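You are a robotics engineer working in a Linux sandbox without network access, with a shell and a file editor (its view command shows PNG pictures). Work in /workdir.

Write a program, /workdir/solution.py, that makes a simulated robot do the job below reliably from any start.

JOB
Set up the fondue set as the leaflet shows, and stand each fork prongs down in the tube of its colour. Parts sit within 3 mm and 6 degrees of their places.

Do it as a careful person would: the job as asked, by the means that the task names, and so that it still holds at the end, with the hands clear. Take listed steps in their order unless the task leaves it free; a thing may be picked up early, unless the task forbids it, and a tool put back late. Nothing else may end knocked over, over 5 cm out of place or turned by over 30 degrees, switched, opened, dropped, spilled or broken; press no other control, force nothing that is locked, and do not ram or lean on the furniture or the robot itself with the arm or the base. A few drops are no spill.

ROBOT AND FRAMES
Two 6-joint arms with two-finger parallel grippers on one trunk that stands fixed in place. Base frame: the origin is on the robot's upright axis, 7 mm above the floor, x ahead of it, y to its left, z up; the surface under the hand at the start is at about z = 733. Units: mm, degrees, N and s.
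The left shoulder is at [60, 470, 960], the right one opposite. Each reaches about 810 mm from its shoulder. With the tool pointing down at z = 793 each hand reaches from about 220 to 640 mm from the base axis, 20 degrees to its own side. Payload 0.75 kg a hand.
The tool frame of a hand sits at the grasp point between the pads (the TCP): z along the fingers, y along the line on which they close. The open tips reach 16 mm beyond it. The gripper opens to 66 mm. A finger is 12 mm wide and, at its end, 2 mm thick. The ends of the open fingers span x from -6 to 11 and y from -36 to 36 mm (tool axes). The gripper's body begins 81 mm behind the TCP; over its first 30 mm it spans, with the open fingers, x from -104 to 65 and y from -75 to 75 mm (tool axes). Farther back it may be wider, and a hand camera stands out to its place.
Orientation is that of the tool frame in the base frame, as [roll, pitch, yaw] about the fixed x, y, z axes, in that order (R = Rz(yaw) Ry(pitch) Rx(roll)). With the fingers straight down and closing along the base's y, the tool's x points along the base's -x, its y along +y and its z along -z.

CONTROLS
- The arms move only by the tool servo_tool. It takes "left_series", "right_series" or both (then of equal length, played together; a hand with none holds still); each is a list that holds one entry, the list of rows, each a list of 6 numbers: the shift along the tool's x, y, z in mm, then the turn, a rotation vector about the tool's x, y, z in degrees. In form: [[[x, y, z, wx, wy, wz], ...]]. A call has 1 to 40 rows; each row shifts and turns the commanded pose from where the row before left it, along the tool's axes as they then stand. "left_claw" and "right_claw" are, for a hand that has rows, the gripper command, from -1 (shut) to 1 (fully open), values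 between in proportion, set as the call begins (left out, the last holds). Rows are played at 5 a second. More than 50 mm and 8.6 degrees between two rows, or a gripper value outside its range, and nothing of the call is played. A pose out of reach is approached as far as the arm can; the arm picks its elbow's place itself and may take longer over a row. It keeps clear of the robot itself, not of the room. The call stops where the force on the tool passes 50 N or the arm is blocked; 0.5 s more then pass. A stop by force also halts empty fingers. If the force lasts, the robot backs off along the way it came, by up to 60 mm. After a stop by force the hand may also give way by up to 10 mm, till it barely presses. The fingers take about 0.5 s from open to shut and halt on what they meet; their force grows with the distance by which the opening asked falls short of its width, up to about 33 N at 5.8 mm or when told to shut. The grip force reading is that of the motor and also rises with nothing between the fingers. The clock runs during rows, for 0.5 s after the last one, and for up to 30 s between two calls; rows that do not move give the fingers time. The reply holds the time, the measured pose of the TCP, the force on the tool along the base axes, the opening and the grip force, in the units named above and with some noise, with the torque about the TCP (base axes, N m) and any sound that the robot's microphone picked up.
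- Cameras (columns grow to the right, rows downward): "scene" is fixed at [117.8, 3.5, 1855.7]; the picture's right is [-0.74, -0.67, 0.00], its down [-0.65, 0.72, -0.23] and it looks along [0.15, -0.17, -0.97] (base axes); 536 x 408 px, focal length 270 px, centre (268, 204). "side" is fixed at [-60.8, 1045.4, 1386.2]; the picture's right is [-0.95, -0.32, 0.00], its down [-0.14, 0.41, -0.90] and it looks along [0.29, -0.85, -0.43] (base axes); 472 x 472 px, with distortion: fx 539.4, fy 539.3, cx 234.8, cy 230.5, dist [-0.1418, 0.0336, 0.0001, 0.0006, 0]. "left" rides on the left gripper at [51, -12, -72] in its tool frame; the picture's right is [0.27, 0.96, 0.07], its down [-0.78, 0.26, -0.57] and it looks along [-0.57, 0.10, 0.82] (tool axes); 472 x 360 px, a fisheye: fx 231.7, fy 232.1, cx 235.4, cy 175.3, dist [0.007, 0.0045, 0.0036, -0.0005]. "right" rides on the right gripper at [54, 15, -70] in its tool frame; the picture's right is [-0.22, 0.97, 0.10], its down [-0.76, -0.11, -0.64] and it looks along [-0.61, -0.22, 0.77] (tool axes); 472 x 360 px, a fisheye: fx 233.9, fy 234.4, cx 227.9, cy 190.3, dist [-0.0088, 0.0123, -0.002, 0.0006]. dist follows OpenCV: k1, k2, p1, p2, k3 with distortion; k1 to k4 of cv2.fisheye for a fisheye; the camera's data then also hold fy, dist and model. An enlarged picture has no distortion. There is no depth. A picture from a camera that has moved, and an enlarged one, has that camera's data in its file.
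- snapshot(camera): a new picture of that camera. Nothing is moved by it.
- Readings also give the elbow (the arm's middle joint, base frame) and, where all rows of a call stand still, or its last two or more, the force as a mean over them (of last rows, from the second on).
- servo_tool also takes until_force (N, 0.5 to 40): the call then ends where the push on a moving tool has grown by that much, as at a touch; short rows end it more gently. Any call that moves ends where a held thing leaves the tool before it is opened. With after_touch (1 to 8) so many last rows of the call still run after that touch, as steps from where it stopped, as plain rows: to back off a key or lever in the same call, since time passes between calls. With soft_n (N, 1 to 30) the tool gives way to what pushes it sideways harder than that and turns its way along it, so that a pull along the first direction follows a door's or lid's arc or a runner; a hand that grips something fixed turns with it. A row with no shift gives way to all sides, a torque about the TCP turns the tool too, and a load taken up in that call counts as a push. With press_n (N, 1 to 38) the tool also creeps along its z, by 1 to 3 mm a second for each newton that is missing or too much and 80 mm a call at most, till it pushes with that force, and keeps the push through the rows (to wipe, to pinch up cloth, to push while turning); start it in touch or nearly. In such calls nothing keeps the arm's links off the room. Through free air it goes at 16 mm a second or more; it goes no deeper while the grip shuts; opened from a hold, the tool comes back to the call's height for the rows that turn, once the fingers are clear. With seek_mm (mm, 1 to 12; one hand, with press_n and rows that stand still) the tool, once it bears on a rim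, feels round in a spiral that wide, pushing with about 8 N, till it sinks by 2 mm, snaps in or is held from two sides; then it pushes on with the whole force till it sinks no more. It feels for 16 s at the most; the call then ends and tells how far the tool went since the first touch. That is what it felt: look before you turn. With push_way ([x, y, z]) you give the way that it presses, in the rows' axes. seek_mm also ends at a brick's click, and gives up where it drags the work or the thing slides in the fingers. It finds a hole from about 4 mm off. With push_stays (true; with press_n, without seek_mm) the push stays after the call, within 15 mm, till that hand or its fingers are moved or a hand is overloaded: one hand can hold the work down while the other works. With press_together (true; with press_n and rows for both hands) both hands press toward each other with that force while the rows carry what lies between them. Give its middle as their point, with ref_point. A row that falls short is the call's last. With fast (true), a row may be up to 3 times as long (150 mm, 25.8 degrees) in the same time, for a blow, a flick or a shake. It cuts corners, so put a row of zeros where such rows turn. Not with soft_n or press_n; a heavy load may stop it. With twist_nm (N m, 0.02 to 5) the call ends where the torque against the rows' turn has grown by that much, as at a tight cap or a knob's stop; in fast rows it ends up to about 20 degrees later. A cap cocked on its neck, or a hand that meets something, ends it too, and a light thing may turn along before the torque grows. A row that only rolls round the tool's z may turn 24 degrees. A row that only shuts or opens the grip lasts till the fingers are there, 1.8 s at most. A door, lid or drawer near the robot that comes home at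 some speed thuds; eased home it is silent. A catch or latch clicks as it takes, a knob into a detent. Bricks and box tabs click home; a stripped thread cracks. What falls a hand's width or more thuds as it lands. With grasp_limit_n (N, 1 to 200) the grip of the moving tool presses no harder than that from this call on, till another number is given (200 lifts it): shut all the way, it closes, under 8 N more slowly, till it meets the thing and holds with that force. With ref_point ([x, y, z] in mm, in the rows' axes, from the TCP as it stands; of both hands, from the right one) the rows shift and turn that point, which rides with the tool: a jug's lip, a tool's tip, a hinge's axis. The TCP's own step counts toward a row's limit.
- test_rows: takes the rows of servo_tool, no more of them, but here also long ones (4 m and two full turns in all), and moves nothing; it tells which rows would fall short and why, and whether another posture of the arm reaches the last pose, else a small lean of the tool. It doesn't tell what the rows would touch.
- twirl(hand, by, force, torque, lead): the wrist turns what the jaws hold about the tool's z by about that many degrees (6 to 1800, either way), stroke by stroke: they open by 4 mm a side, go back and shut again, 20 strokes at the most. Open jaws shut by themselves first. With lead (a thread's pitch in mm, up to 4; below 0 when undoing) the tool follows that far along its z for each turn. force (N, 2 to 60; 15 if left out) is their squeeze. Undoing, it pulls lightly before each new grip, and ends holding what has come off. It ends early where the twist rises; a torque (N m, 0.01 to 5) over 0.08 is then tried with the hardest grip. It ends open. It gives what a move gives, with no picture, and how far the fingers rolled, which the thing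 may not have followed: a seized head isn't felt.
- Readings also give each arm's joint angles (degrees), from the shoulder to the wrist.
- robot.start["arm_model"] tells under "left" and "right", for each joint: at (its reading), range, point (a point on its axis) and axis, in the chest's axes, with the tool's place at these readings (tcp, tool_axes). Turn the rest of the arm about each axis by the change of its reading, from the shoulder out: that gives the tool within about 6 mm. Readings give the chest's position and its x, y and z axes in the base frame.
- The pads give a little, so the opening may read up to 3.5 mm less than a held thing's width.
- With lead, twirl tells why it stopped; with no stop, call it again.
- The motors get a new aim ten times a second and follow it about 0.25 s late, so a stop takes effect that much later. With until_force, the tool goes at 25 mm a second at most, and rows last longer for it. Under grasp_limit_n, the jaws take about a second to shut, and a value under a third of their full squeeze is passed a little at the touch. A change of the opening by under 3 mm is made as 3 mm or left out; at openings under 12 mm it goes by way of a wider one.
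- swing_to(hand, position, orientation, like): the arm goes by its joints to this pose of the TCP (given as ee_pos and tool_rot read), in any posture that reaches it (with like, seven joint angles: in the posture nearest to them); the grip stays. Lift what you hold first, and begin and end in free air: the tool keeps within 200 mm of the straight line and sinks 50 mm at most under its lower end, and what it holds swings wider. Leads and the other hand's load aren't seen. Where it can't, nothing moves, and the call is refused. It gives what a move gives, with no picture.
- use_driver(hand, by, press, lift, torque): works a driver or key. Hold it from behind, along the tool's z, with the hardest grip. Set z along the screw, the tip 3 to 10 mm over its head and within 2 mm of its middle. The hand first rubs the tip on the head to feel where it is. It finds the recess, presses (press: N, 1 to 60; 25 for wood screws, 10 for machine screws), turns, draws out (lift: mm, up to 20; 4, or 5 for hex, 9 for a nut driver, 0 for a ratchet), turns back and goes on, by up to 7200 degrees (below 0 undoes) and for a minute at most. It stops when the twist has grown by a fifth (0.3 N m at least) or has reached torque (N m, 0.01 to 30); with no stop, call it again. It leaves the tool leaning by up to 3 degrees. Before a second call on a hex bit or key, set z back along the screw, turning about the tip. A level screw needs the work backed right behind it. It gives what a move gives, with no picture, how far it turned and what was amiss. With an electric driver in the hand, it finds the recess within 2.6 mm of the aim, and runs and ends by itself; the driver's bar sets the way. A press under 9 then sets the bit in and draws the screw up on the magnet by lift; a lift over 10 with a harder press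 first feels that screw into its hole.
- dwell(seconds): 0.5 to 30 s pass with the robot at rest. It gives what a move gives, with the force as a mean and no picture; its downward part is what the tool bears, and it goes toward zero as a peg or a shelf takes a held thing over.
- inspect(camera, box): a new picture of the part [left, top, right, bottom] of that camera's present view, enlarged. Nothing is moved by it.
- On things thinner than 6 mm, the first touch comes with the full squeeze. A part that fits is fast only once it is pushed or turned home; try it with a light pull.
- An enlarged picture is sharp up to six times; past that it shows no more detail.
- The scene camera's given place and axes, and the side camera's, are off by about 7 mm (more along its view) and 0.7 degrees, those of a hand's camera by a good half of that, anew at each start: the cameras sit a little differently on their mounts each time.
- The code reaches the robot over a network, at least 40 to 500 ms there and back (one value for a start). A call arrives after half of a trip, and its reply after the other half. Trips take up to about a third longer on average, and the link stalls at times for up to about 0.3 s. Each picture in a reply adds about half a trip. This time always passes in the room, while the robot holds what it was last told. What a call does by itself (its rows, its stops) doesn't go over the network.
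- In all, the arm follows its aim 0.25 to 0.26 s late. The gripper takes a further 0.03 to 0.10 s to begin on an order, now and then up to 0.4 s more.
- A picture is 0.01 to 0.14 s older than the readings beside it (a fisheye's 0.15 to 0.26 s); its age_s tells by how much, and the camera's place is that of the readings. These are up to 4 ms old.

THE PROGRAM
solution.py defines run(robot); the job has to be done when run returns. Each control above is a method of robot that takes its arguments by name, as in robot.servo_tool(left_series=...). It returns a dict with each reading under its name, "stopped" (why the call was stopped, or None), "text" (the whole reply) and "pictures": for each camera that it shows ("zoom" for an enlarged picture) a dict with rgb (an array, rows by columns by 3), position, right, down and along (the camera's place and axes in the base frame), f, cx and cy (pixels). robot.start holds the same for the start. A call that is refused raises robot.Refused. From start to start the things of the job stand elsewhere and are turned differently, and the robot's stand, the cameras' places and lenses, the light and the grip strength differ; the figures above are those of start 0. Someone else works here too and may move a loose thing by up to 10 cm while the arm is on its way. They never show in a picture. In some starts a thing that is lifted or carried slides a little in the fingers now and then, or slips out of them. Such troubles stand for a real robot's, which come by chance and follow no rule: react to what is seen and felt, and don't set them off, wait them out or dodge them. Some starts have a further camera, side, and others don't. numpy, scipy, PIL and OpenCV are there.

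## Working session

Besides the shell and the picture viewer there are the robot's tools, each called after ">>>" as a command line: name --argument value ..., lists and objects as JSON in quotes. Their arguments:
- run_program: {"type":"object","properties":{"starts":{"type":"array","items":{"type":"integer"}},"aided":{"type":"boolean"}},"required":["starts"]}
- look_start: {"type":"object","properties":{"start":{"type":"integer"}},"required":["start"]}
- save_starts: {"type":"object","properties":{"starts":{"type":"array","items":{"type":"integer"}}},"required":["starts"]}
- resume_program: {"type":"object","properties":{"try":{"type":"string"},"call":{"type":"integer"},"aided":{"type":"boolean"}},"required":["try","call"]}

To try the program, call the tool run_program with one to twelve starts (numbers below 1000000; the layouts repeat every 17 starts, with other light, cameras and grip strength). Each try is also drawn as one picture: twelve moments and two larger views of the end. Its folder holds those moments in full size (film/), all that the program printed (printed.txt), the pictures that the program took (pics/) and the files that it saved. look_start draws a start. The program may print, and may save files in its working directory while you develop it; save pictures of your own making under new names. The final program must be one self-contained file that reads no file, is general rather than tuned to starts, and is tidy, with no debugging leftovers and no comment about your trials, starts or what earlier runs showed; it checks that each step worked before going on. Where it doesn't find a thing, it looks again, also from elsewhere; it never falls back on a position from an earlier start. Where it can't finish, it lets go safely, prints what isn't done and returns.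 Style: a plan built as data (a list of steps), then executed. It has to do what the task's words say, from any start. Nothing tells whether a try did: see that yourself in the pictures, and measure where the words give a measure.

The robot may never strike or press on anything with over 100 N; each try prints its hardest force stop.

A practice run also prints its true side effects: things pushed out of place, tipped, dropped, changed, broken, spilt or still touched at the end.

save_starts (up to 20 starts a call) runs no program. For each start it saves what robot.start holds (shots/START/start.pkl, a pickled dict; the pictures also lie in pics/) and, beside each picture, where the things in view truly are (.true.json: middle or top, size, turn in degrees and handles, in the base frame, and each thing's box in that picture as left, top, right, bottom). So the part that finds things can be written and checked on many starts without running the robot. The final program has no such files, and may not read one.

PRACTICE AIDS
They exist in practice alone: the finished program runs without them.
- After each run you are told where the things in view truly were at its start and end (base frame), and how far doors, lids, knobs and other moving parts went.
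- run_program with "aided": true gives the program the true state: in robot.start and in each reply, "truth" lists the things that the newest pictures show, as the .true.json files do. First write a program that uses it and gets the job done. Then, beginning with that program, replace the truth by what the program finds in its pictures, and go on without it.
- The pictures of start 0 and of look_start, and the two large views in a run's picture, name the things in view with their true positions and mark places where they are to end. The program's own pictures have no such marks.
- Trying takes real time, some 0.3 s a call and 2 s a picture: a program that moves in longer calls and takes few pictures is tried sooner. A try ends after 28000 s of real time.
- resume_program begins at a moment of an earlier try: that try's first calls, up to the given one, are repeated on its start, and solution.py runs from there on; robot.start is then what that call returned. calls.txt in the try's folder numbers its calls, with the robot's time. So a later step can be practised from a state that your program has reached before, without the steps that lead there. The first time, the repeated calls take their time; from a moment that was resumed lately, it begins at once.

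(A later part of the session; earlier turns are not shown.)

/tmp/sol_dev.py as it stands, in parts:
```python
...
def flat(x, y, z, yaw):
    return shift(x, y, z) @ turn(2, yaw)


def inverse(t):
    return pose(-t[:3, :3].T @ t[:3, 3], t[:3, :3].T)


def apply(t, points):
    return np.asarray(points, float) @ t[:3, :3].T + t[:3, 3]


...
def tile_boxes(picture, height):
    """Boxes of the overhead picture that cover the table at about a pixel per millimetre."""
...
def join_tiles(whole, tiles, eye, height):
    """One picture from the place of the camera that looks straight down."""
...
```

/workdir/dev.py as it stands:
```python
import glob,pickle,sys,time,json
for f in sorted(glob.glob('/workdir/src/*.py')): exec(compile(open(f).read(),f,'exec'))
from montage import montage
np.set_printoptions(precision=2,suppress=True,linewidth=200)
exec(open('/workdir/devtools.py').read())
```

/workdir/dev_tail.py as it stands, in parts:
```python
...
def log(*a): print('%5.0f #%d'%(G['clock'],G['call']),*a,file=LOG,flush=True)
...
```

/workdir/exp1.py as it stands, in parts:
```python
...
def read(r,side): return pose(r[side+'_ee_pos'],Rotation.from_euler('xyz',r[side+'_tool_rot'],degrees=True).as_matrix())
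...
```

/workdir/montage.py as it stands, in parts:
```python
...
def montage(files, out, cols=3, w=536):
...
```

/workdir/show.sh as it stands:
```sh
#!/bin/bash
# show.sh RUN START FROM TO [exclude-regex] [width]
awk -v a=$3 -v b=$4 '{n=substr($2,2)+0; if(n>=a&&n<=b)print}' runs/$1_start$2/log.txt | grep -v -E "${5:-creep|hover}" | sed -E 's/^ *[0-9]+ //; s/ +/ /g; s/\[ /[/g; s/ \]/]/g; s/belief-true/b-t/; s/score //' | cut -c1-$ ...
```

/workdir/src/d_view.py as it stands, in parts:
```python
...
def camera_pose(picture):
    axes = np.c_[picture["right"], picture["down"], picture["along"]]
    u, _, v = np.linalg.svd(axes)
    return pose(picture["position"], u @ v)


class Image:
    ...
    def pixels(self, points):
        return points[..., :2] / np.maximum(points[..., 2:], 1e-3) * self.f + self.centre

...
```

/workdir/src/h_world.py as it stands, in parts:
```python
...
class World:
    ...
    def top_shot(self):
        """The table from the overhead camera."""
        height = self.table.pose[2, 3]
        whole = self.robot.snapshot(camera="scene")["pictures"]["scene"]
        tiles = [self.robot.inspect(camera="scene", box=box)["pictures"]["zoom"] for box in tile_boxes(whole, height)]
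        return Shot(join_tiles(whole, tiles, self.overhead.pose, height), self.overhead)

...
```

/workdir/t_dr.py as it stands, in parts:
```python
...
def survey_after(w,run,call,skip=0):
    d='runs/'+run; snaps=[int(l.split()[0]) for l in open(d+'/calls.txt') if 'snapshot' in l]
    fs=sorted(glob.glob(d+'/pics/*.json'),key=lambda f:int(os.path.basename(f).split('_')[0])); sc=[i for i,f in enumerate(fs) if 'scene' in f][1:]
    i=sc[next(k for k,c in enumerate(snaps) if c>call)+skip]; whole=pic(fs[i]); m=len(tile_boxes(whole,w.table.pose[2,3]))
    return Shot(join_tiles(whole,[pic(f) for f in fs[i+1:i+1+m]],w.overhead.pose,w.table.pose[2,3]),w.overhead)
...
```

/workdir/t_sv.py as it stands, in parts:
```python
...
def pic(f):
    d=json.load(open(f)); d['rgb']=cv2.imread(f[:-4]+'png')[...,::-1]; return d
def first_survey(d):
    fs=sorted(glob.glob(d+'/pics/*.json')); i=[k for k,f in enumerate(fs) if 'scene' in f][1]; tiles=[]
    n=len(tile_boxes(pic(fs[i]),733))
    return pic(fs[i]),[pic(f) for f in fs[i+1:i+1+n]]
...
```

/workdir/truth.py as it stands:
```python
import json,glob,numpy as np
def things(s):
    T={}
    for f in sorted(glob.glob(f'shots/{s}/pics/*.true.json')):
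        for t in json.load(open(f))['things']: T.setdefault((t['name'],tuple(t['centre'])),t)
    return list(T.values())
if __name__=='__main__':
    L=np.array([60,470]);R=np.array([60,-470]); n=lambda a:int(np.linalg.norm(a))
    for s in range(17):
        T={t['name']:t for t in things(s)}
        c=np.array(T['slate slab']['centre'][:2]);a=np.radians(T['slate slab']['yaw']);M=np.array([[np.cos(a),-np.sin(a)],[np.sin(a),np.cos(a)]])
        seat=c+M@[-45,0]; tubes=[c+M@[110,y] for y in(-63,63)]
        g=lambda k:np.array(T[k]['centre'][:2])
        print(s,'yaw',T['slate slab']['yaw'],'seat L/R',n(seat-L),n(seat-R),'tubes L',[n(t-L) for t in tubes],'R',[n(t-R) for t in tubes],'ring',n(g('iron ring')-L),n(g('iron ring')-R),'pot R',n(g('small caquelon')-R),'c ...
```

>>> run_program --starts '[157,158,161,162,165,167,169,170,171,172]' --aided true

```text
start 157: the program ran to its end; ended at 1093 s after 528 calls; force stops 1, the hardest at 50 N; side effects: none; picture: runs/072_start157/film.png
truly, at the start (base frame, mm): slate slab middle [515.0, -206.0, 775.0], turned -113.0 degrees; burner cup middle [334.0, -193.0, 742.0], turned 149.0 degrees; fuel paste tin middle [317.0, -328.0, 745.0], turned 64.0 degrees; burner cover middle [349.0, -19.0, 739.0], turned -15.0 degrees; stove leg middle [300.0, -448.0, 781.0], turned -49.0 degrees; stove leg middle [292.0, -489.0, 781.0], turned -78.0 degrees; stove leg middle [285.0, -531.0, 781.0], turned -134.0 degrees; iron ring middle [561.0, 109.0, 746.0], turned 67.0 degrees; small caquelon middle [488.0, -586.0, 765.0], turned 29.0 degrees; long fork middle [483.0, 188.0, 737.0], turned -111.0 degrees; long fork middle [441.0, 163.0, 737.0], turned -110.0 degrees; long fork middle [382.0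, 157.0, 737.0], turned -104.0 degrees; long fork middle [331.0, 144.0, 737.0], turned -100.0 degrees; leg block middle [292.0, -489.0, 744.0], turned -100.0 degrees; wooden rest middle [562.0, 105.0, 737.0], turned -124.0 degrees; leaflet middle [805.0, -291.0, 864.0], turned -102.0 degrees
truly, at the end (base frame, mm): slate slab middle [519.0, -158.0, 775.0], turned -114.0 degrees; burner cup middle [516.0, -99.0, 759.0], turned -130.0 degrees; fuel paste tin middle [536.0, -117.0, 767.0], turned -8.0 degrees; burner cover middle [510.0, -110.0, 778.0], turned -103.0 degrees; stove leg middle [482.0, -155.0, 793.0], turned 6.0 degrees; stove leg middle [529.0, -50.0, 793.0], turned 156.0 degrees; stove leg middle [598.0, -144.0, 793.0], turned 123.0 degrees; iron ring middle [538.0, -114.0, 805.0], turned 16.0 degrees; small caquelon middle [488.0, -586.0, 765.0], turned 29.0 degrees; long fork middle [483.0, 188.0, 737.0], turned -111.0 degrees; long fork middle [441.0, 163.0, 737.0], turned -110.0 degrees; long fork middle [382.0, 157.0, 737.0], turned -104.0 degrees; long fork middle [331.0, 144.0, 737.0], turned -100.0 degrees; leg block middle [293.0, -489.0, 744.0], turned -101.0 degrees
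= [(guide.part.local - guide.place)[:2, 3] for guide in step.guides]
               ^^^^^^^^^^^^^^^^
AttributeError: 'NoneType' object has no attribute 'local'

start 158: the program ran to its end; ended at 1293 s after 771 calls; force stops 0; side effects: none; picture: runs/072_start158/film.png
truly, at the start (base frame, mm): slate slab middle [527.0, -100.0, 776.0], turned -85.0 degrees; burner cup middle [293.0, -116.0, 744.0], turned 173.0 degrees; fuel paste tin middle [357.0, -267.0, 747.0], turned -21.0 degrees; burner cover middle [324.0, 44.0, 740.0], turned 166.0 degrees; stove leg middle [356.0, -345.0, 782.0], turned -82.0 degrees; stove leg middle [327.0, -375.0, 782.0], turned -135.0 degrees; stove leg middle [298.0, -406.0, 782.0], turned -68.0 degrees; iron ring middle [562.0, 226.0, 747.0], turned -21.0 degrees; small caquelon middle [534.0, -416.0, 766.0], turned 102.0 degrees; long fork middle [428.0, 275.0, 739.0], turned -84.0 degrees; long fork middle [323.0, 244.0, 739.0], turned -100.0 degrees; long fork middle [369.0, 289.0, 739.0], turned -96.0 degrees; long fork middle [263.0, 251.0, 739.0], turned -107.0 degrees; wooden rest middle [559.0, 224.0, 739.0], turned -62.0 degrees; leg block middle [327.0, -375.0, 745.0], turned -133.0 degrees
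truly, at the end (base frame, mm): slate slab middle [527.0, -100.0, 776.0], turned -85.0 degrees; burner cup middle [499.0, -42.0, 761.0], turned -119.0 degrees; fuel paste tin middle [523.0, -55.0, 768.0], turned 20.0 degrees; burner cover middle [497.0, -64.0, 779.0], turned -70.0 degrees; stove leg middle [495.0, -115.0, 794.0], turned -66.0 degrees; stove leg middle [485.0, -1.0, 794.0], turned -175.0 degrees; stove leg middle [588.0, -50.0, 794.0], turned -172.0 degrees; iron ring middle [522.0, -56.0, 832.0], turned -85.0 degrees; small caquelon middle [534.0, -416.0, 766.0], turned 102.0 degrees; long fork middle [428.0, 275.0, 739.0], turned -84.0 degrees; long fork middle [323.0, 244.0, 739.0], turned -100.0 degrees; long fork middle [369.0, 289.0, 739.0], turned -96.0 degrees; long fork middle [263.0, 251.0, 739.0], turned -107.0 degrees
[1, 1, 1, 1, 1, 1, 1] [6, 1, 2, 2, 2, 2, 2]

start 161: the program ran to its end; ended at 954 s after 591 calls; force stops 0; side effects: none; picture: runs/072_start161/film.png
truly, at the start (base frame, mm): slate slab middle [553.0, -72.0, 778.0], turned -84.0 degrees; burner cup middle [324.0, -60.0, 746.0], turned -71.0 degrees; fuel paste tin middle [343.0, -275.0, 749.0], turned 35.0 degrees; burner cover middle [381.0, 43.0, 742.0], turned 24.0 degrees; stove leg middle [350.0, -390.0, 784.0], turned -95.0 degrees; stove leg middle [340.0, -431.0, 784.0], turned 130.0 degrees; stove leg middle [329.0, -471.0, 784.0], turned -102.0 degrees; iron ring middle [564.0, 224.0, 749.0], turned 83.0 degrees; small caquelon middle [600.0, -397.0, 768.0], turned -7.0 degrees; long fork middle [276.0, 312.0, 741.0], turned 97.0 degrees; long fork middle [322.0, 255.0, 741.0], turned 93.0 degrees; long fork middle [380.0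, 244.0, 741.0], turned 86.0 degrees; long fork middle [433.0, 269.0, 741.0], turned 76.0 degrees; leg block middle [340.0, -431.0, 747.0], turned -105.0 degrees; wooden rest middle [566.0, 219.0, 741.0], turned -112.0 degrees
truly, at the end (base frame, mm): slate slab middle [520.0, -164.0, 778.0], turned -84.0 degrees; burner cup middle [488.0, -116.0, 763.0], turned -99.0 degrees; fuel paste tin middle [515.0, -120.0, 770.0], turned -47.0 degrees; burner cover middle [490.0, -129.0, 781.0], turned -69.0 degrees; stove leg middle [489.0, -180.0, 796.0], turned 13.0 degrees; stove leg middle [476.0, -66.0, 796.0], turned 48.0 degrees; stove leg middle [581.0, -112.0, 797.0], turned 114.0 degrees; iron ring middle [516.0, -119.0, 835.0], turned -84.0 degrees; small caquelon middle [600.0, -397.0, 768.0], turned -7.0 degrees; long fork middle [276.0, 312.0, 741.0], turned 97.0 degrees; long fork middle [322.0, 255.0, 741.0], turned 93.0 degrees; long fork middle [380.0, 244.0, 741.0], turned 86.0 degrees; long fork middle [433.0, 269.0, 741.0], turned 76.0 degrees; leg block middle [339.0, -429.0, 747.0], turned -105.0 degrees
[1, 1, 1, 1, 1, 1, 1] [1, 1, 2, 2, 1, 1, 2]

start 162: the program ran to its end; ended at 1124 s after 704 calls; force stops 0; side effects: none; picture: runs/072_start162/film.png
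truly, at the start (base frame, mm): slate slab middle [534.0, -162.0, 774.0], turned -38.0 degrees; burner cup middle [326.0, -186.0, 742.0], turned 163.0 degrees; fuel paste tin middle [277.0, -350.0, 745.0], turned -77.0 degrees; burner cover middle [322.0, -28.0, 738.0], turned -7.0 degrees; stove leg middle [299.0, -434.0, 780.0], turned 160.0 degrees; stove leg middle [289.0, -475.0, 780.0], turned -79.0 degrees; stove leg middle [280.0, -516.0, 780.0], turned 171.0 degrees; iron ring middle [575.0, 72.0, 745.0], turned 78.0 degrees; small caquelon middle [549.0, -533.0, 764.0], turned 73.0 degrees; long fork middle [338.0, 198.0, 737.0], turned -82.0 degrees; long fork middle [424.0, 104.0, 737.0], turned 88.0 degrees; long fork middle [376.0, 202.0, 737.0], turned 100.0 degrees; long fork middle [273.0, 189.0, 737.0], turned -90.0 degrees; wooden rest middle [572.0, 72.0, 737.0], turned -95.0 degrees; leg block middle [289.0, -475.0, 743.0], turned -103.0 degrees
truly, at the end (base frame, mm): slate slab middle [534.0, -162.0, 774.0], turned -38.0 degrees; burner cup middle [477.0, -151.0, 759.0], turned -54.0 degrees; fuel paste tin middle [499.0, -136.0, 766.0], turned 37.0 degrees; burner cover middle [488.0, -161.0, 777.0], turned -22.0 degrees; stove leg middle [433.0, -125.0, 792.0], turned 167.0 degrees; stove leg middle [523.0, -196.0, 792.0], turned -135.0 degrees; stove leg middle [539.0, -82.0, 792.0], turned 116.0 degrees; iron ring middle [498.0, -133.0, 830.0], turned -158.0 degrees; small caquelon middle [549.0, -533.0, 764.0], turned 73.0 degrees; long fork middle [338.0, 198.0, 737.0], turned -82.0 degrees; long fork middle [424.0, 104.0, 737.0], turned 88.0 degrees; long fork middle [376.0, 202.0, 737.0], turned 100.0 degrees; long fork middle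 [273.0, 189.0, 737.0], turned -90.0 degrees; leg block middle [289.0, -475.0, 743.0], turned -103.0 degrees
[1, 1, 1, 1, 1, 1, 1] [1, 1, 3, 1, 1, 1, 2]

start 165: the program ran to its end; ended at 1485 s after 881 calls; force stops 0; side effects: none; picture: runs/072_start165/film.png
truly, at the start (base frame, mm): slate slab middle [593.0, -117.0, 782.0], turned -89.0 degrees; burner cup middle [368.0, -137.0, 749.0], turned 144.0 degrees; fuel paste tin middle [352.0, -282.0, 752.0], turned 106.0 degrees; burner cover middle [357.0, 0.0, 746.0], turned -82.0 degrees; stove leg middle [389.0, -476.0, 788.0], turned -102.0 degrees; stove leg middle [363.0, -509.0, 788.0], turned -85.0 degrees; stove leg middle [336.0, -542.0, 788.0], turned -9.0 degrees; iron ring middle [547.0, 158.0, 753.0], turned 125.0 degrees; small caquelon middle [565.0, -406.0, 772.0], turned -179.0 degrees; long fork middle [360.0, 208.0, 744.0], turned -94.0 degrees; long fork middle [407.0, 202.0, 744.0], turned -89.0 degrees; long fork middle [325.0, 198.0, 744.0], turned -89.0 degrees; long fork middle [445.0, 208.0, 744.0], turned -93.0 degrees; leg block middle [363.0, -509.0, 751.0], turned -128.0 degrees; wooden rest middle [547.0, 160.0, 744.0], turned -78.0 degrees
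truly, at the end (base frame, mm): slate slab middle [593.0, -117.0, 782.0], turned -89.0 degrees; burner cup middle [566.0, -66.0, 766.0], turned -104.0 degrees; fuel paste tin middle [593.0, -73.0, 773.0], turned -101.0 degrees; burner cover middle [567.0, -80.0, 785.0], turned -73.0 degrees; stove leg middle [561.0, -130.0, 800.0], turned 2.0 degrees; stove leg middle [558.0, -16.0, 800.0], turned -179.0 degrees; stove leg middle [658.0, -71.0, 800.0], turned -75.0 degrees; iron ring middle [593.0, -72.0, 838.0], turned -89.0 degrees; small caquelon middle [565.0, -406.0, 772.0], turned -179.0 degrees; long fork middle [360.0, 208.0, 744.0], turned -94.0 degrees; long fork middle [407.0, 202.0, 744.0], turned -89.0 degrees; long fork middle [325.0, 198.0, 744.0], turned -89.0 degrees; long fork middle [445.0, 208.0, 744.0], turned -93.0 degrees; leg block middle [363.0, -509.0, 751.0], turned -128.0 degrees
[1, 1, 1, 1, 1, 1, 1] [3, 1, 5, 1, 1, 1, 2]

start 167: the program ran to its end; ended at 1715 s after 835 calls; force stops 0; side effects: none; picture: runs/072_start167/film.png
truly, at the start (base frame, mm): slate slab middle [538.0, -55.0, 783.0], turned -168.0 degrees; burner cup middle [604.0, -226.0, 751.0], turned 100.0 degrees; fuel paste tin middle [336.0, -102.0, 754.0], turned 27.0 degrees; burner cover middle [277.0, 15.0, 747.0], turned 6.0 degrees; stove leg middle [353.0, -265.0, 789.0], turned -135.0 degrees; stove leg middle [345.0, -307.0, 789.0], turned -33.0 degrees; stove leg middle [337.0, -348.0, 789.0], turned 62.0 degrees; iron ring middle [502.0, 176.0, 754.0], turned -84.0 degrees; small caquelon middle [610.0, -434.0, 773.0], turned 125.0 degrees; long fork middle [301.0, 237.0, 746.0], turned -102.0 degrees; long fork middle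 [392.0, 216.0, 746.0], turned -85.0 degrees; long fork middle [338.0, 117.0, 746.0], turned -95.0 degrees; long fork middle [216.0, 209.0, 746.0], turned -93.0 degrees; wooden rest middle [498.0, 179.0, 746.0], turned -92.0 degrees; leg block middle [345.0, -307.0, 752.0], turned -100.0 degrees
truly, at the end (base frame, mm): slate slab middle [535.0, -59.0, 783.0], turned -169.0 degrees; burner cup middle [573.0, -23.0, 768.0], turned -167.0 degrees; fuel paste tin middle [579.0, -49.0, 775.0], turned 84.0 degrees; burner cover middle [593.0, -25.0, 786.0], turned 148.0 degrees; stove leg middle [517.0, -29.0, 801.0], turned 172.0 degrees; stove leg middle [592.0, -115.0, 801.0], turned -109.0 degrees; stove leg middle [629.0, -7.0, 801.0], turned -8.0 degrees; iron ring middle [579.0, -50.0, 839.0], turned -169.0 degrees; small caquelon middle [610.0, -434.0, 773.0], turned 125.0 degrees; long fork middle [301.0, 237.0, 746.0], turned -102.0 degrees; long fork middle [392.0, 216.0, 746.0], turned -85.0 degrees; long fork middle [338.0, 117.0, 746.0], turned -95.0 degrees; long fork middle [216.0, 209.0, 746.0], turned -93.0 degrees
[1, 1, 1, 1, 1, 1, 1] [6, 1, 3, 1, 1, 1, 2]

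start 169: the program ran to its end; ended at 1672 s after 1031 calls; force stops 0; side effects: none; picture: runs/072_start169/film.png
truly, at the start (base frame, mm): slate slab middle [549.0, -128.0, 781.0], turned -108.0 degrees; burner cup middle [362.0, -114.0, 749.0], turned -102.0 degrees; fuel paste tin middle [321.0, -301.0, 752.0], turned -157.0 degrees; burner cover middle [378.0, 32.0, 745.0], turned 105.0 degrees; stove leg middle [336.0, -377.0, 787.0], turned -7.0 degrees; stove leg middle [332.0, -419.0, 787.0], turned 129.0 degrees; stove leg middle [327.0, -461.0, 787.0], turned -21.0 degrees; iron ring middle [617.0, 174.0, 752.0], turned 95.0 degrees; small caquelon middle [554.0, -388.0, 771.0], turned -28.0 degrees; long fork middle [319.0, 203.0, 744.0], turned 83.0 degrees; long fork middle [350.0, 212.0, 744.0], turned -95.0 degrees; long fork middle [419.0, 212.0, 744.0], turned -85.0 degrees; long fork middle [471.0, 154.0, 744.0], turned 84.0 degrees; leg block middle [332.0, -419.0, 750.0], turned -96.0 degrees
truly, at the end (base frame, mm): slate slab middle [624.0, -161.0, 781.0], turned -108.0 degrees; burner cup middle [615.0, -103.0, 766.0], turned -123.0 degrees; fuel paste tin middle [638.0, -117.0, 773.0], turned -67.0 degrees; burner cover middle [611.0, -116.0, 784.0], turned -93.0 degrees; stove leg middle [588.0, -163.0, 799.0], turned -78.0 degrees; stove leg middle [623.0, -53.0, 799.0], turned 43.0 degrees; stove leg middle [700.0, -138.0, 799.0], turned -92.0 degrees; iron ring middle [637.0, -119.0, 837.0], turned -108.0 degrees; small caquelon middle [555.0, -389.0, 771.0], turned -29.0 degrees; long fork middle [319.0, 203.0, 744.0], turned 83.0 degrees; long fork middle [350.0, 212.0, 744.0], turned -95.0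 degrees; long fork middle [419.0, 212.0, 744.0], turned -85.0 degrees; long fork middle [471.0, 154.0, 744.0], turned 84.0 degrees; leg block middle [330.0, -420.0, 750.0], turned -96.0 degrees
[1, 1, 1, 1, 1, 1, 1] [2, 1, 6, 1, 1, 1, 4]

start 170: the program ran to its end; ended at 1044 s after 682 calls; force stops 0; side effects: none; picture: runs/072_start170/film.png
truly, at the start (base frame, mm): slate slab middle [468.0, -141.0, 777.0], turned 60.0 degrees; burner cup middle [236.0, -132.0, 744.0], turned -96.0 degrees; fuel paste tin middle [240.0, -341.0, 747.0], turned -70.0 degrees; burner cover middle [274.0, 34.0, 741.0], turned 176.0 degrees; stove leg middle [264.0, -453.0, 783.0], turned -74.0 degrees; stove leg middle [243.0, -489.0, 783.0], turned 43.0 degrees; stove leg middle [221.0, -526.0, 783.0], turned 84.0 degrees; iron ring middle [460.0, 202.0, 748.0], turned 83.0 degrees; small caquelon middle [485.0, -463.0, 767.0], turned -136.0 degrees; long fork middle [279.0, 237.0, 739.0], turned -88.0 degrees; long fork middle [228.0, 217.0, 739.0], turned -88.0 degrees; long fork middle [347.0, 163.0, 739.0], turned -92.0 degrees; long fork middle [312.0, 220.0, 739.0], turned -95.0 degrees; wooden rest middle [464.0, 201.0, 739.0], turned -112.0 degrees
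truly, at the end (base frame, mm): slate slab middle [467.0, -141.0, 777.0], turned 60.0 degrees; burner cup middle [464.0, -200.0, 761.0], turned 44.0 degrees; fuel paste tin middle [446.0, -180.0, 768.0], turned 43.0 degrees; burner cover middle [472.0, -187.0, 780.0], turned 76.0 degrees; stove leg middle [445.0, -246.0, 795.0], turned -60.0 degrees; stove leg middle [388.0, -147.0, 795.0], turned 30.0 degrees; iron ring middle [445.0, -179.0, 833.0], turned 60.0 degrees; small caquelon middle [485.0, -463.0, 767.0], turned -136.0 degrees; long fork middle [279.0, 237.0, 739.0], turned -88.0 degrees; long fork middle [228.0, 217.0, 739.0], turned -88.0 degrees; long fork middle [347.0, 163.0, 739.0], turned -92.0 degrees; long fork middle [312.0, 220.0, 739.0], turned -95.0 degrees; leg block middle [242.0, -489.0, 746.0], turned -121.0 degrees
[1, 1, 1, 1, 1, 1, 1] [1, 1, 3, 1, 1, 1, 2]

start 171: the program ran to its end; ended at 1798 s after 1126 calls; force stops 0; side effects: fondue ring on the floor; picture: runs/072_start171/film.png
truly, at the start (base frame, mm): slate slab middle [549.0, -80.0, 782.0], turned -78.0 degrees; burner cup middle [376.0, -150.0, 749.0], turned 120.0 degrees; fuel paste tin middle [356.0, -282.0, 752.0], turned 31.0 degrees; burner cover middle [338.0, -12.0, 746.0], turned -145.0 degrees; stove leg middle [388.0, -404.0, 788.0], turned 178.0 degrees; stove leg middle [376.0, -445.0, 788.0], turned -36.0 degrees; stove leg middle [364.0, -485.0, 788.0], turned 86.0 degrees; iron ring middle [573.0, 199.0, 753.0], turned 104.0 degrees; small caquelon middle [590.0, -385.0, 772.0], turned -138.0 degrees; long fork middle [286.0, 196.0, 744.0], turned 98.0 degrees; long fork middle [441.0, 258.0, 744.0], turned -76.0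 degrees; long fork middle [324.0, 271.0, 744.0], turned -81.0 degrees; long fork middle [373.0, 223.0, 744.0], turned 89.0 degrees; leg block middle [376.0, -445.0, 751.0], turned -106.0 degrees; wooden rest middle [576.0, 196.0, 744.0], turned -86.0 degrees
truly, at the end (base frame, mm): slate slab middle [553.0, -78.0, 782.0], turned -78.0 degrees; burner cup middle [409.0, -283.0, 749.0], turned -121.0 degrees; fuel paste tin middle [546.0, -32.0, 769.0], turned -53.0 degrees; burner cover middle [376.0, -67.0, 746.0], turned -48.0 degrees; stove leg middle [522.0, -97.0, 800.0], turned 132.0 degrees; stove leg middle [499.0, 15.0, 800.0], turned -79.0 degrees; stove leg middle [608.0, -21.0, 800.0], turned 70.0 degrees; iron ring middle [228.0, -157.0, 32.0], turned 26.0 degrees; small caquelon middle [590.0, -385.0, 772.0], turned -138.0 degrees; long fork middle [286.0, 196.0, 744.0], turned 98.0 degrees; long fork middle [441.0, 258.0, 744.0], turned -76.0 degrees; long fork middle [324.0, 271.0, 744.0], turned -81.0 degrees; long fork middle [373.0, 223.0, 744.0], turned 89.0 degrees; leg block middle [372.0, -445.0, 751.0], turned -108.0 degrees
[1, 1, 0, 1, 1, 1, 0] [6, 4, 6, 1, 1, 1, 1]

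start 172: the program ran to its end; ended at 1248 s after 831 calls; force stops 0; side effects: none; picture: runs/072_start172/film.png
truly, at the start (base frame, mm): slate slab middle [560.0, -86.0, 777.0], turned -77.0 degrees; burner cup middle [345.0, -143.0, 744.0], turned -177.0 degrees; fuel paste tin middle [405.0, -233.0, 747.0], turned -73.0 degrees; burner cover middle [353.0, 48.0, 741.0], turned -29.0 degrees; stove leg middle [435.0, -406.0, 783.0], turned -150.0 degrees; stove leg middle [425.0, -447.0, 783.0], turned -45.0 degrees; stove leg middle [415.0, -487.0, 783.0], turned 27.0 degrees; iron ring middle [544.0, 169.0, 748.0], turned -54.0 degrees; small caquelon middle [642.0, -370.0, 767.0], turned -102.0 degrees; long fork middle [326.0, 221.0, 739.0], turned 84.0 degrees; long fork middle [281.0, 134.0, 739.0], turned 90.0 degrees; long fork middle [374.0, 223.0, 739.0], turned 96.0 degrees; long fork middle [441.0, 231.0, 739.0], turned 79.0 degrees; wooden rest middle [541.0, 173.0, 739.0], turned -89.0 degrees; leg block middle [425.0, -447.0, 746.0], turned -104.0 degrees
truly, at the end (base frame, mm): slate slab middle [561.0, -85.0, 777.0], turned -78.0 degrees; burner cup middle [525.0, -40.0, 761.0], turned -93.0 degrees; fuel paste tin middle [552.0, -41.0, 768.0], turned -3.0 degrees; burner cover middle [528.0, -53.0, 780.0], turned -63.0 degrees; stove leg middle [531.0, -103.0, 795.0], turned 162.0 degrees; stove leg middle [507.0, 8.0, 795.0], turned -36.0 degrees; stove leg middle [616.0, -27.0, 795.0], turned -37.0 degrees; iron ring middle [552.0, -40.0, 833.0], turned 42.0 degrees; small caquelon middle [642.0, -370.0, 767.0], turned -102.0 degrees; long fork middle [326.0, 221.0, 739.0], turned 84.0 degrees;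 long fork middle [281.0, 134.0, 739.0], turned 90.0 degrees; long fork middle [374.0, 223.0, 739.0], turned 96.0 degrees; long fork middle [441.0, 231.0, 739.0], turned 79.0 degrees
[1, 1, 1, 1, 1, 1, 1] [3, 1, 3, 1, 1, 1, 2]
```

```bash
cd /workdir && cat > lr.sh <<'E'
#!/bin/bash
# steps and troubles from the first drop of $3 on
sed -n "/DROP ${3:-iron}/,\$p" runs/$1_start$2/log.txt | grep -E "DROP|STEP|TROUBLE|ASIDE|MOVE |find |DONE|STOPPED|Error" | sed -E 's/^ *[0-9]+ //; s/ +/ /g; s/\[ /[/g; s/ \]/]/g; s/belief-true/b-t/; s/(burner|iron|fuel|stove|the) //g; s/ grasp [0-9]+//; s/np.//g; s/STEP [a-z]+ (a )?([a-z]+)[a-z ]*/STEP \2 /; s/DONE ([a-z]+) error ([0-9.]+).*/DONE \1 \2/; s/TROUBLE/T/; s/true .*yaw [-0-9]+ //' | cut -c1-85 | grep -v "has left" | tr '\n' '|' | fold -w 220; echo
E
chmod +x lr.sh; for s in 157 158 167 171; do echo == $s; ./lr.sh 072 $s; done
```

```text
== 157
#472 DROP ring 16|#486 find ring NOT FOUND|#486 STEP cover 2 ('0.90', False_)|#490 MOVE cover right cost 2.0 final real 998|#494 STOPPED [4.5, 6.7, 3.2] [50.1, 35.4, 0.0, 82.6, -43.1, 49.3, -86.7] 26.1|#495 T right arm w
as stopped (stopped in row 25 (right hand): force on tool passed it|#507 find slab (array([520.7, -162.4, 745.6]), 0, 'tilt 0 b-t [0. 0. -0.]')|#507 find ring NOT FOUND|#507 STEP cup 3 ('0.30', True_)|#517 T cup didn't s
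tay in its place|#528 find ring NOT FOUND|#528 find cup (array([498.7, -96.6, 841.]), 2, 'tilt 1 b-t [12.3 -34.7 84.8]')|#528 STEP cup 4 None|AttributeError: 'NoneType' object has no attribute 'local'|
== 158
#652 DROP ring 9|#666 find ring (array([512.2, -51.7, 840.5]), 1, 'tilt 0 b-t [0.2 1.1 -0.6]')|#666 STEP leg 2 ('0.04', True_)|#669 DONE leg 0.12|#680 STEP leg 2 ('0.05', True_)|#683 DONE leg 0.07|#694 STEP leg 2 ('0.07'
, True_)|#697 DONE leg 0.20|#708 STEP ring 2 None|#708 MOVE ring right cost 1.0 final real 1234|#759 DONE ring 0.30|
== 167
#564 DROP ring 41|#579 find ring (array([607.1, -145.8, 761.9]), 18, 'tilt 18 b-t [0.9 -1. -3.]')|#579 STEP cup 4 ('0.28', True_)|#582 DONE cup 0.72|#593 STEP cup 5 ('0.89', False_)|#596 DONE cup 0.69|#607 STEP cup 6 ('0
.86', False_)|#610 DONE cup 0.70|#621 STEP cover 2 ('0.13', True_)|#633 ASIDE ring|#633 MOVE ring right cost 12.2 [421.9 -283. 757.9] real 1301|#676 MOVE cover left cost 11.1 final real 1375|#736 DONE cover 0.27|#749 STE
P ring 2 None|#749 MOVE ring right cost 3.7 final real 1500|#808 DONE ring 0.14|#821 STEP cover 3 ('0.27', True_)|#824 DONE cover 0.62|
== 171
#597 DROP ring 59|#614 find ring (array([322.2, -85.9, 739.8]), 0, 'tilt 8 b-t [-0. -0.2 -8.6]')|#614 STEP cover 3 ('0.19', True_)|#624 T cover didn't stay in its place|#639 find cover (array([524.4, -32. , 779.3]), 5, '
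tilt 11 b-t [-48.8 107.7 26.]')|#639 STEP cup 3 ('1.83', False_)|#643 ASIDE cover|#643 MOVE cover right cost 10.2 [416.8 -286.3 745.7] real 1114|#689 find cover (array([451.5, -108.5, 753.8]), 6, 'tilt 11 b-t [23.7 30. -
0.4]')|#708 T fingers didn't close on cup|#724 STEP cup 4 ('4.30', True_)|#730 T there is no way to grip cup|#744 STEP cup 5 ('7.40', True)|#753 T there is no way to grip cup|#768 STEP cup 6 ('7.36', False_)|#774 T there
 is no way to grip cup|#789 STEP tin 2 ('0.38', True_)|#799 T tin didn't stay in its place|#814 find tin (array([435.7, -296.7, 756.9]), 0, 'tilt 0 b-t [-0.6 -1.8 -3.7]')|#814 STEP tin 3 None|#814 MOVE tin right cost 4.6
 final real 1355|#874 DONE tin 0.87|#889 STEP tin 4 ('0.87', False_)|#893 DONE tin 0.53|#908 STEP cover 4 None|#908 MOVE cover right cost 8.1 [341.8 -261.3 745.8] real 1487|#937 MOVE cover right cost 2.0 final real 1537|
#949 T fingers didn't close on cover|#964 find ring NOT FOUND|#964 STEP cover 5 None|#964 MOVE cover right cost 3.7 final real 1575|#977 T fingers didn't close on cover|#992 find ring NOT FOUND|#992 find cover (array([32
2. , -252. , 745.7]), 0, 'tilt 18 b-t [1.9 -0.6 -4.]')|#992 STEP cover 6 None|#992 MOVE cover right cost 6.7 [356.8 -136.3 745.8] real 1619|#1023 MOVE cover right cost 2.6 final real 1677|#1111 T cover didn't stay in its
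 place|#1126 find ring NOT FOUND|#1126 find cover (array([382.9, -60.2, 745.5]), 0, 'tilt 0 b-t [1.6 -0.6 -0.5]')|
```

```bash
cd /workdir && for s in 158 165 169 167 171; do echo == $s; ./lr.sh 072 $s burner | tr -d '\n' | sed 's/STEP leg 1.*//' | fold -w 220; echo; done; cat > sv.py <<'E'
import sys
argv=sys.argv; __name__='x'
exec(open('t_sv.py').read())
ims=[]
for a in argv[1:]:
    run,s,call=a.split(':'); d=f'runs/{run}_start{s}'; snaps=[int(l.split()[0]) for l in open(d+'/calls.txt') if 'snapshot' in l]
    fs=sorted(glob.glob(d+'/pics/*.json'),key=lambda f:int(os.path.basename(f).split('_')[0])); sc=[i for i,f in enumerate(fs) if 'scene' in f][1:]
    i=sc[max(k for k,c in enumerate(snaps) if c<=int(call))]; whole=pic(fs[i]); m=len(tile_boxes(whole,733)); cam=camera_pose(whole)
    im=join_tiles(whole,[pic(f) for f in fs[i+1:i+1+m]],cam,733); t=next(t for t in truth.things(int(s)%17) if t['name']=='slate slab')
    c=apply(flat(*t['centre'],t['yaw']),(-50,-25,-5)); p=im.pixels(apply(inverse(cam@im.turned),c[None]))[0].astype(int); r=int(os.environ.get('RR',130))
    o=np.ascontiguousarray((255*(im.rgb[p[1]-r:p[1]+r,p[0]-r:p[0]+r,::-1]/255.)**.8).astype('u1')); cv2.putText(o,a[4:],(3,14),0,.45,(0,255,255),1); ims.append(o)
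montage(ims,'m.png',4,320)
E
python3 sv.py 072:157:486 072:157:507 072:171:614 072:171:689 072:167:579 072:167:749 072:167:821 072:158:652
```

```text
== 158
#230 DROP cover 51|#244 find cover (array([409.4, -19.1, 748.4]), 34, 'tilt 35 b-t [-0.6 1.3 -8.2]')|#244 STEP cup 2 ('2.94', False_)|#248 ASIDE cover|#248 MOVE cover right cost 8.4 [333.3 -21.7 741.2] real 477|#290 T th
ere is no way to grip cup|#300 STEP cup 3 ('3.07', False_)|#303 T there is no way to grip cup|#314 STEP cup 4 ('3.08', False_)|#317 T there is no way to grip cup|#328 STEP cup 5 ('3.08', False_)|#331 T there is no way to
 grip cup|#342 STEP cup 6 ('3.11', False_)|#345 T there is no way to grip cup|#356 STEP cover 2 None|#356 MOVE cover right cost 1.6 final real 632|#407 DONE cover 0.32|#419 
== 165

== 169
#310 DROP cover 16|#327 find cover (array([602.5, -130.4, 779.9]), 23, 'tilt 24 b-t [-0.8 0.1 -2.2]')|#327 STEP cup 2 ('0.18', True_)|#330 DONE cup 0.29|#344 STEP cover 2 None|#344 MOVE cover right cost 7.7 final real 57
1|#399 DONE cover 0.41|#414 
== 167

== 171
#248 DROP cover 50|#265 find cover (array([437.4, -20.1, 763.1]), 20, 'tilt 21 b-t [-1.7 1.6 -3.3]')|#265 STEP cover 2 None|#265 MOVE cover right cost 2.1 final real 456|#328 DONE cover 0.20|#343 
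```

View /workdir/m.png

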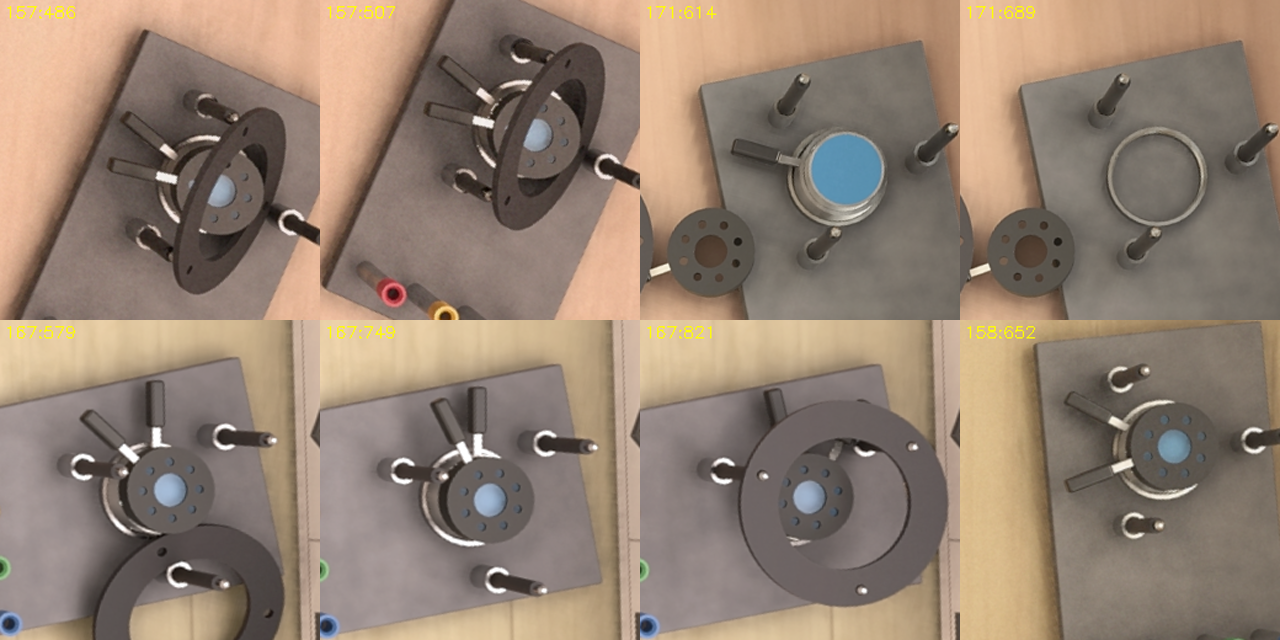

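```bash
cd /workdir && ./show.sh 072 167 749 830 "creep|hover|pic|straight|tilt" 150 | head -40; echo; grep -E "SHIFT burner" runs/0{5,6}*/log.txt | awk '{s=$0; gsub(/.*\[/,"",s); gsub(/\].*/,"",s); split(s,a," "); if (a[1]^2+a[2]^2>=4 || a[4]^2>=9) print}' | grep -v -E "06[89]_" | sed -E 's/runs.//; s/.log.txt: *[0-9]+//; s/ +/ /g; s/SHIFT burner//; s/servo_tool since//' | awk '{s=$0; gsub(/.*\[/,"",s); split(s,a," "); if (a[1]^2+a[2]^2<400) print}' | cut -c1-70 | tail -40 | paste - - | cut -c1-160
```

```text
#749 survey slab 0.64/2788, leaf 0.61/1724, caqu 0.64/1429, ring 0.84/1086, rest 0.52/1141, bloc 0.64/418, cove* 0.61/725, cup* 0.59/164, tin* 0.00/0,
#749 STEP set the iron ring on the legs 2 None
#749 MOVE iron ring right cost 3.7 grasp 140 final real 1500
#751 travel right err [0.5 -2.2 -1.6] q [33 15 129 -45 35 -77] open 41.8
#762 sink [0.6 0.2 0.9]
#763 grip 0 -> 26.2 28.5
#768 travel right err [-4.5 -0.2 -3.3] q [43 43 67 -34 50 -108] open 25.8
#769 travel left err [0.1 -1.2 -0.1] q [-21 35 89 -87 54 39] open 22.8
#792 sink [0. 0.2 1.9]
#796 entered True 2.2 0.2
#798 sink [-0.2 0.1 -0.8]
#801 SHIFT burner cover [26. 2. 0. 301.] inspect since 800
#801 SHIFT burner cup [-7. 0. 0. 13.] inspect since 800
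#803 grip 37.8 -> 37.7 0.0
#821 survey slab 0.61/2176, leaf 0.60/1648, caqu 0.64/1429, ring* 0.68/1062, rest 0.52/1141, bloc 0.61/551, cove* 0.15/522, cup* 0.13/49, tin* 0.00/0,
#821 STEP put the cover on the burner 3 ('0.27', np.True_)
#822 travel right err [-0.3 1.7 1.9] q [15 38 88 74 53 -67] open 37.7

053_start75 #196  cup [-2. 0. 0. 0.]  195	053_start80 #299  cover [-2. 0. 0. 0.]  298
054_start75 #545  cup [ 2. 1. 0. -1.]  544	054_start88 #570  cover [-2. 1. 0. -1.] inspect since 569
054_start94 #604  cover [2. 1. 0. 0.]  603	054_start94 #604  cup [2. 1. 0. 0.]  603
055_start98 #809  cover [ 0. -2. 0. -1.]  808	056_start101 #365  cover [ 0. -2. 0. 1.]  364
056_start110 #211  cup [ 1. 2. 0. -1.]  210	056_start113 #292  cover [ 0. -2. 0. 1.]  291
061_start117 #158  cup [0. 2. 2. 0.]  157	
```

```bash
cd /workdir && for s in 161 162 165 167 169 170 172; do echo "== $s $(grep -E "DROP|STEP|TROUBLE|ASIDE|SHIFT slate" runs/072_start$s/log.txt | grep -v -E " 1 None|has left" | awk '!/SHIFT/ || /[0-9][0-9]\./' | sed -E 's/^ *[0-9]+ //; s/ +/ /g; s/(burner|iron|fuel|stove|the) //g; s/np.//g; s/STEP [a-z]+ (a )?([a-z]+)[a-z ]*/\2 /; s/TROUBLE/T/; s/\] .*//; s/rue_|alse_//; s/[(),]//g' | cut -c1-45 | tr '\n' '|' | tr -d "'")"; done; ./show.sh 072 171 908 964 "creep|hover|pic|straight|survey" 120 | grep -v -E "^#[0-9]+ (burner|slab|fuel)" | head -24; RR=260 python3 sv.py 072:171:889 072:171:908 072:171:964
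```

```text
== 161 #32 T right camera doesnt show slab|#239 DROP cover 57|#250 cover 2 None|#507 DROP ring 18|#518 leg 2 0.04 T|#529 ring 2 None|
== 162 #495 DROP ring 82|#509 cover 2 0.27 T|#516 ASIDE ring|#623 ring 2 None|#690 cover 3 0.21 T|
== 165 #491 DROP ring 58|#504 cup 2 0.29 T|#520 cover 2 0.14 T|#524 ASIDE ring|#550 T ring tips over in fingers|#561 cover 3 2.65 F|#565 ASIDE ring|#578 T fingers dont get down to ring|#589 cover 4 2.64 F|#593 ASIDE ring|#702 cup 3 1.05 F|#739 cover 5 0.95 F|#805 ring 2 None|
== 167 #80 T right arm was stopped stopped in row 6 |#92 cup 2 None|#106 T right arm was stopped stopped in row 1|#118 cup 3 None|#564 DROP ring 41|#579 cup 4 0.28 T|#593 cup 5 0.89 F|#607 cup 6 0.86 F|#621 cover 2 0.13 T|#633 ASIDE ring|#749 ring 2 None|#821 cover 3 0.27 T|
== 169 #67 T left camera doesnt show slab|#310 DROP cover 16|#327 cup 2 0.18 T|#344 cover 2 None|#665 DROP ring 54|#682 cover 3 0.41 T|#691 T cover didnt stay in its place|#705 cover 4 None|#705 ASIDE ring|#794 T fingers didnt close on cover|#809 cover 5 None|#822 T fingers didnt close on cover|#837 cover 6 None|#919 ring 2 None|#925 T ring isnt where it was|#939 ring 3 None|#945 T ring isnt where it was|#959 ring 4 None|
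== 170 #182 T cover isnt where it was|#193 cover 2 None|#476 DROP ring 34|#490 cover 3 0.56 T|#494 ASIDE ring|#606 ring 2 None|
== 172 #516 DROP ring 92|#530 cup 2 0.27 T|#547 cover 2 0.64 T|#551 ASIDE ring|#658 cup 3 1.19 F|#694 cover 3 1.28 F|#756 ring 2 None|
#908 STEP put the cover on the burner 4 None
#908 MOVE burner cover right cost 8.1 grasp 76 [341.8 -261.3 745.8] real 1487
#909 travel right err [-2.8 0. 0.] q [48 42 72 -4 58 34] open 33.0
#919 sink [-1.6 0.2 -0.9]
#920 grip 0 -> 21.4 23.6
#921 SOUND heard: thud, thud
#924 travel right err [0.1 1.7 0.3] q [42 25 110 3 52 22] open 21.2
#927 SHIFT burner cup [-1. 0. 1. 0.] servo_tool since 926
#929 SHIFT burner cup [0. 1. 0. 0.] servo_tool since 928
#932 sink [-0.2 1.2 2.2]
#933 SHIFT burner cup [1. -1. -1. 0.] servo_tool since 932
#933 grip 33.2 -> 33.2 0.0
#937 MOVE burner cover right cost 2.0 grasp 11 final real 1537
#938 travel right err [1.1 0.1 -0.1] q [18 18 124 30 42 -112] open 26.2
#947 sink [-2.4 -0.8 -0.5]
#948 grip 0 -> 0.0 17.8
#949 grip 26 -> 26.0 0.1
#949 TROUBLE the fingers didn't close on the burner cover
#964 find iron ring NOT FOUND
#964 STEP put the cover on the burner 5 None
#964 MOVE burner cover right cost 3.7 grasp 7 final real 1575
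```

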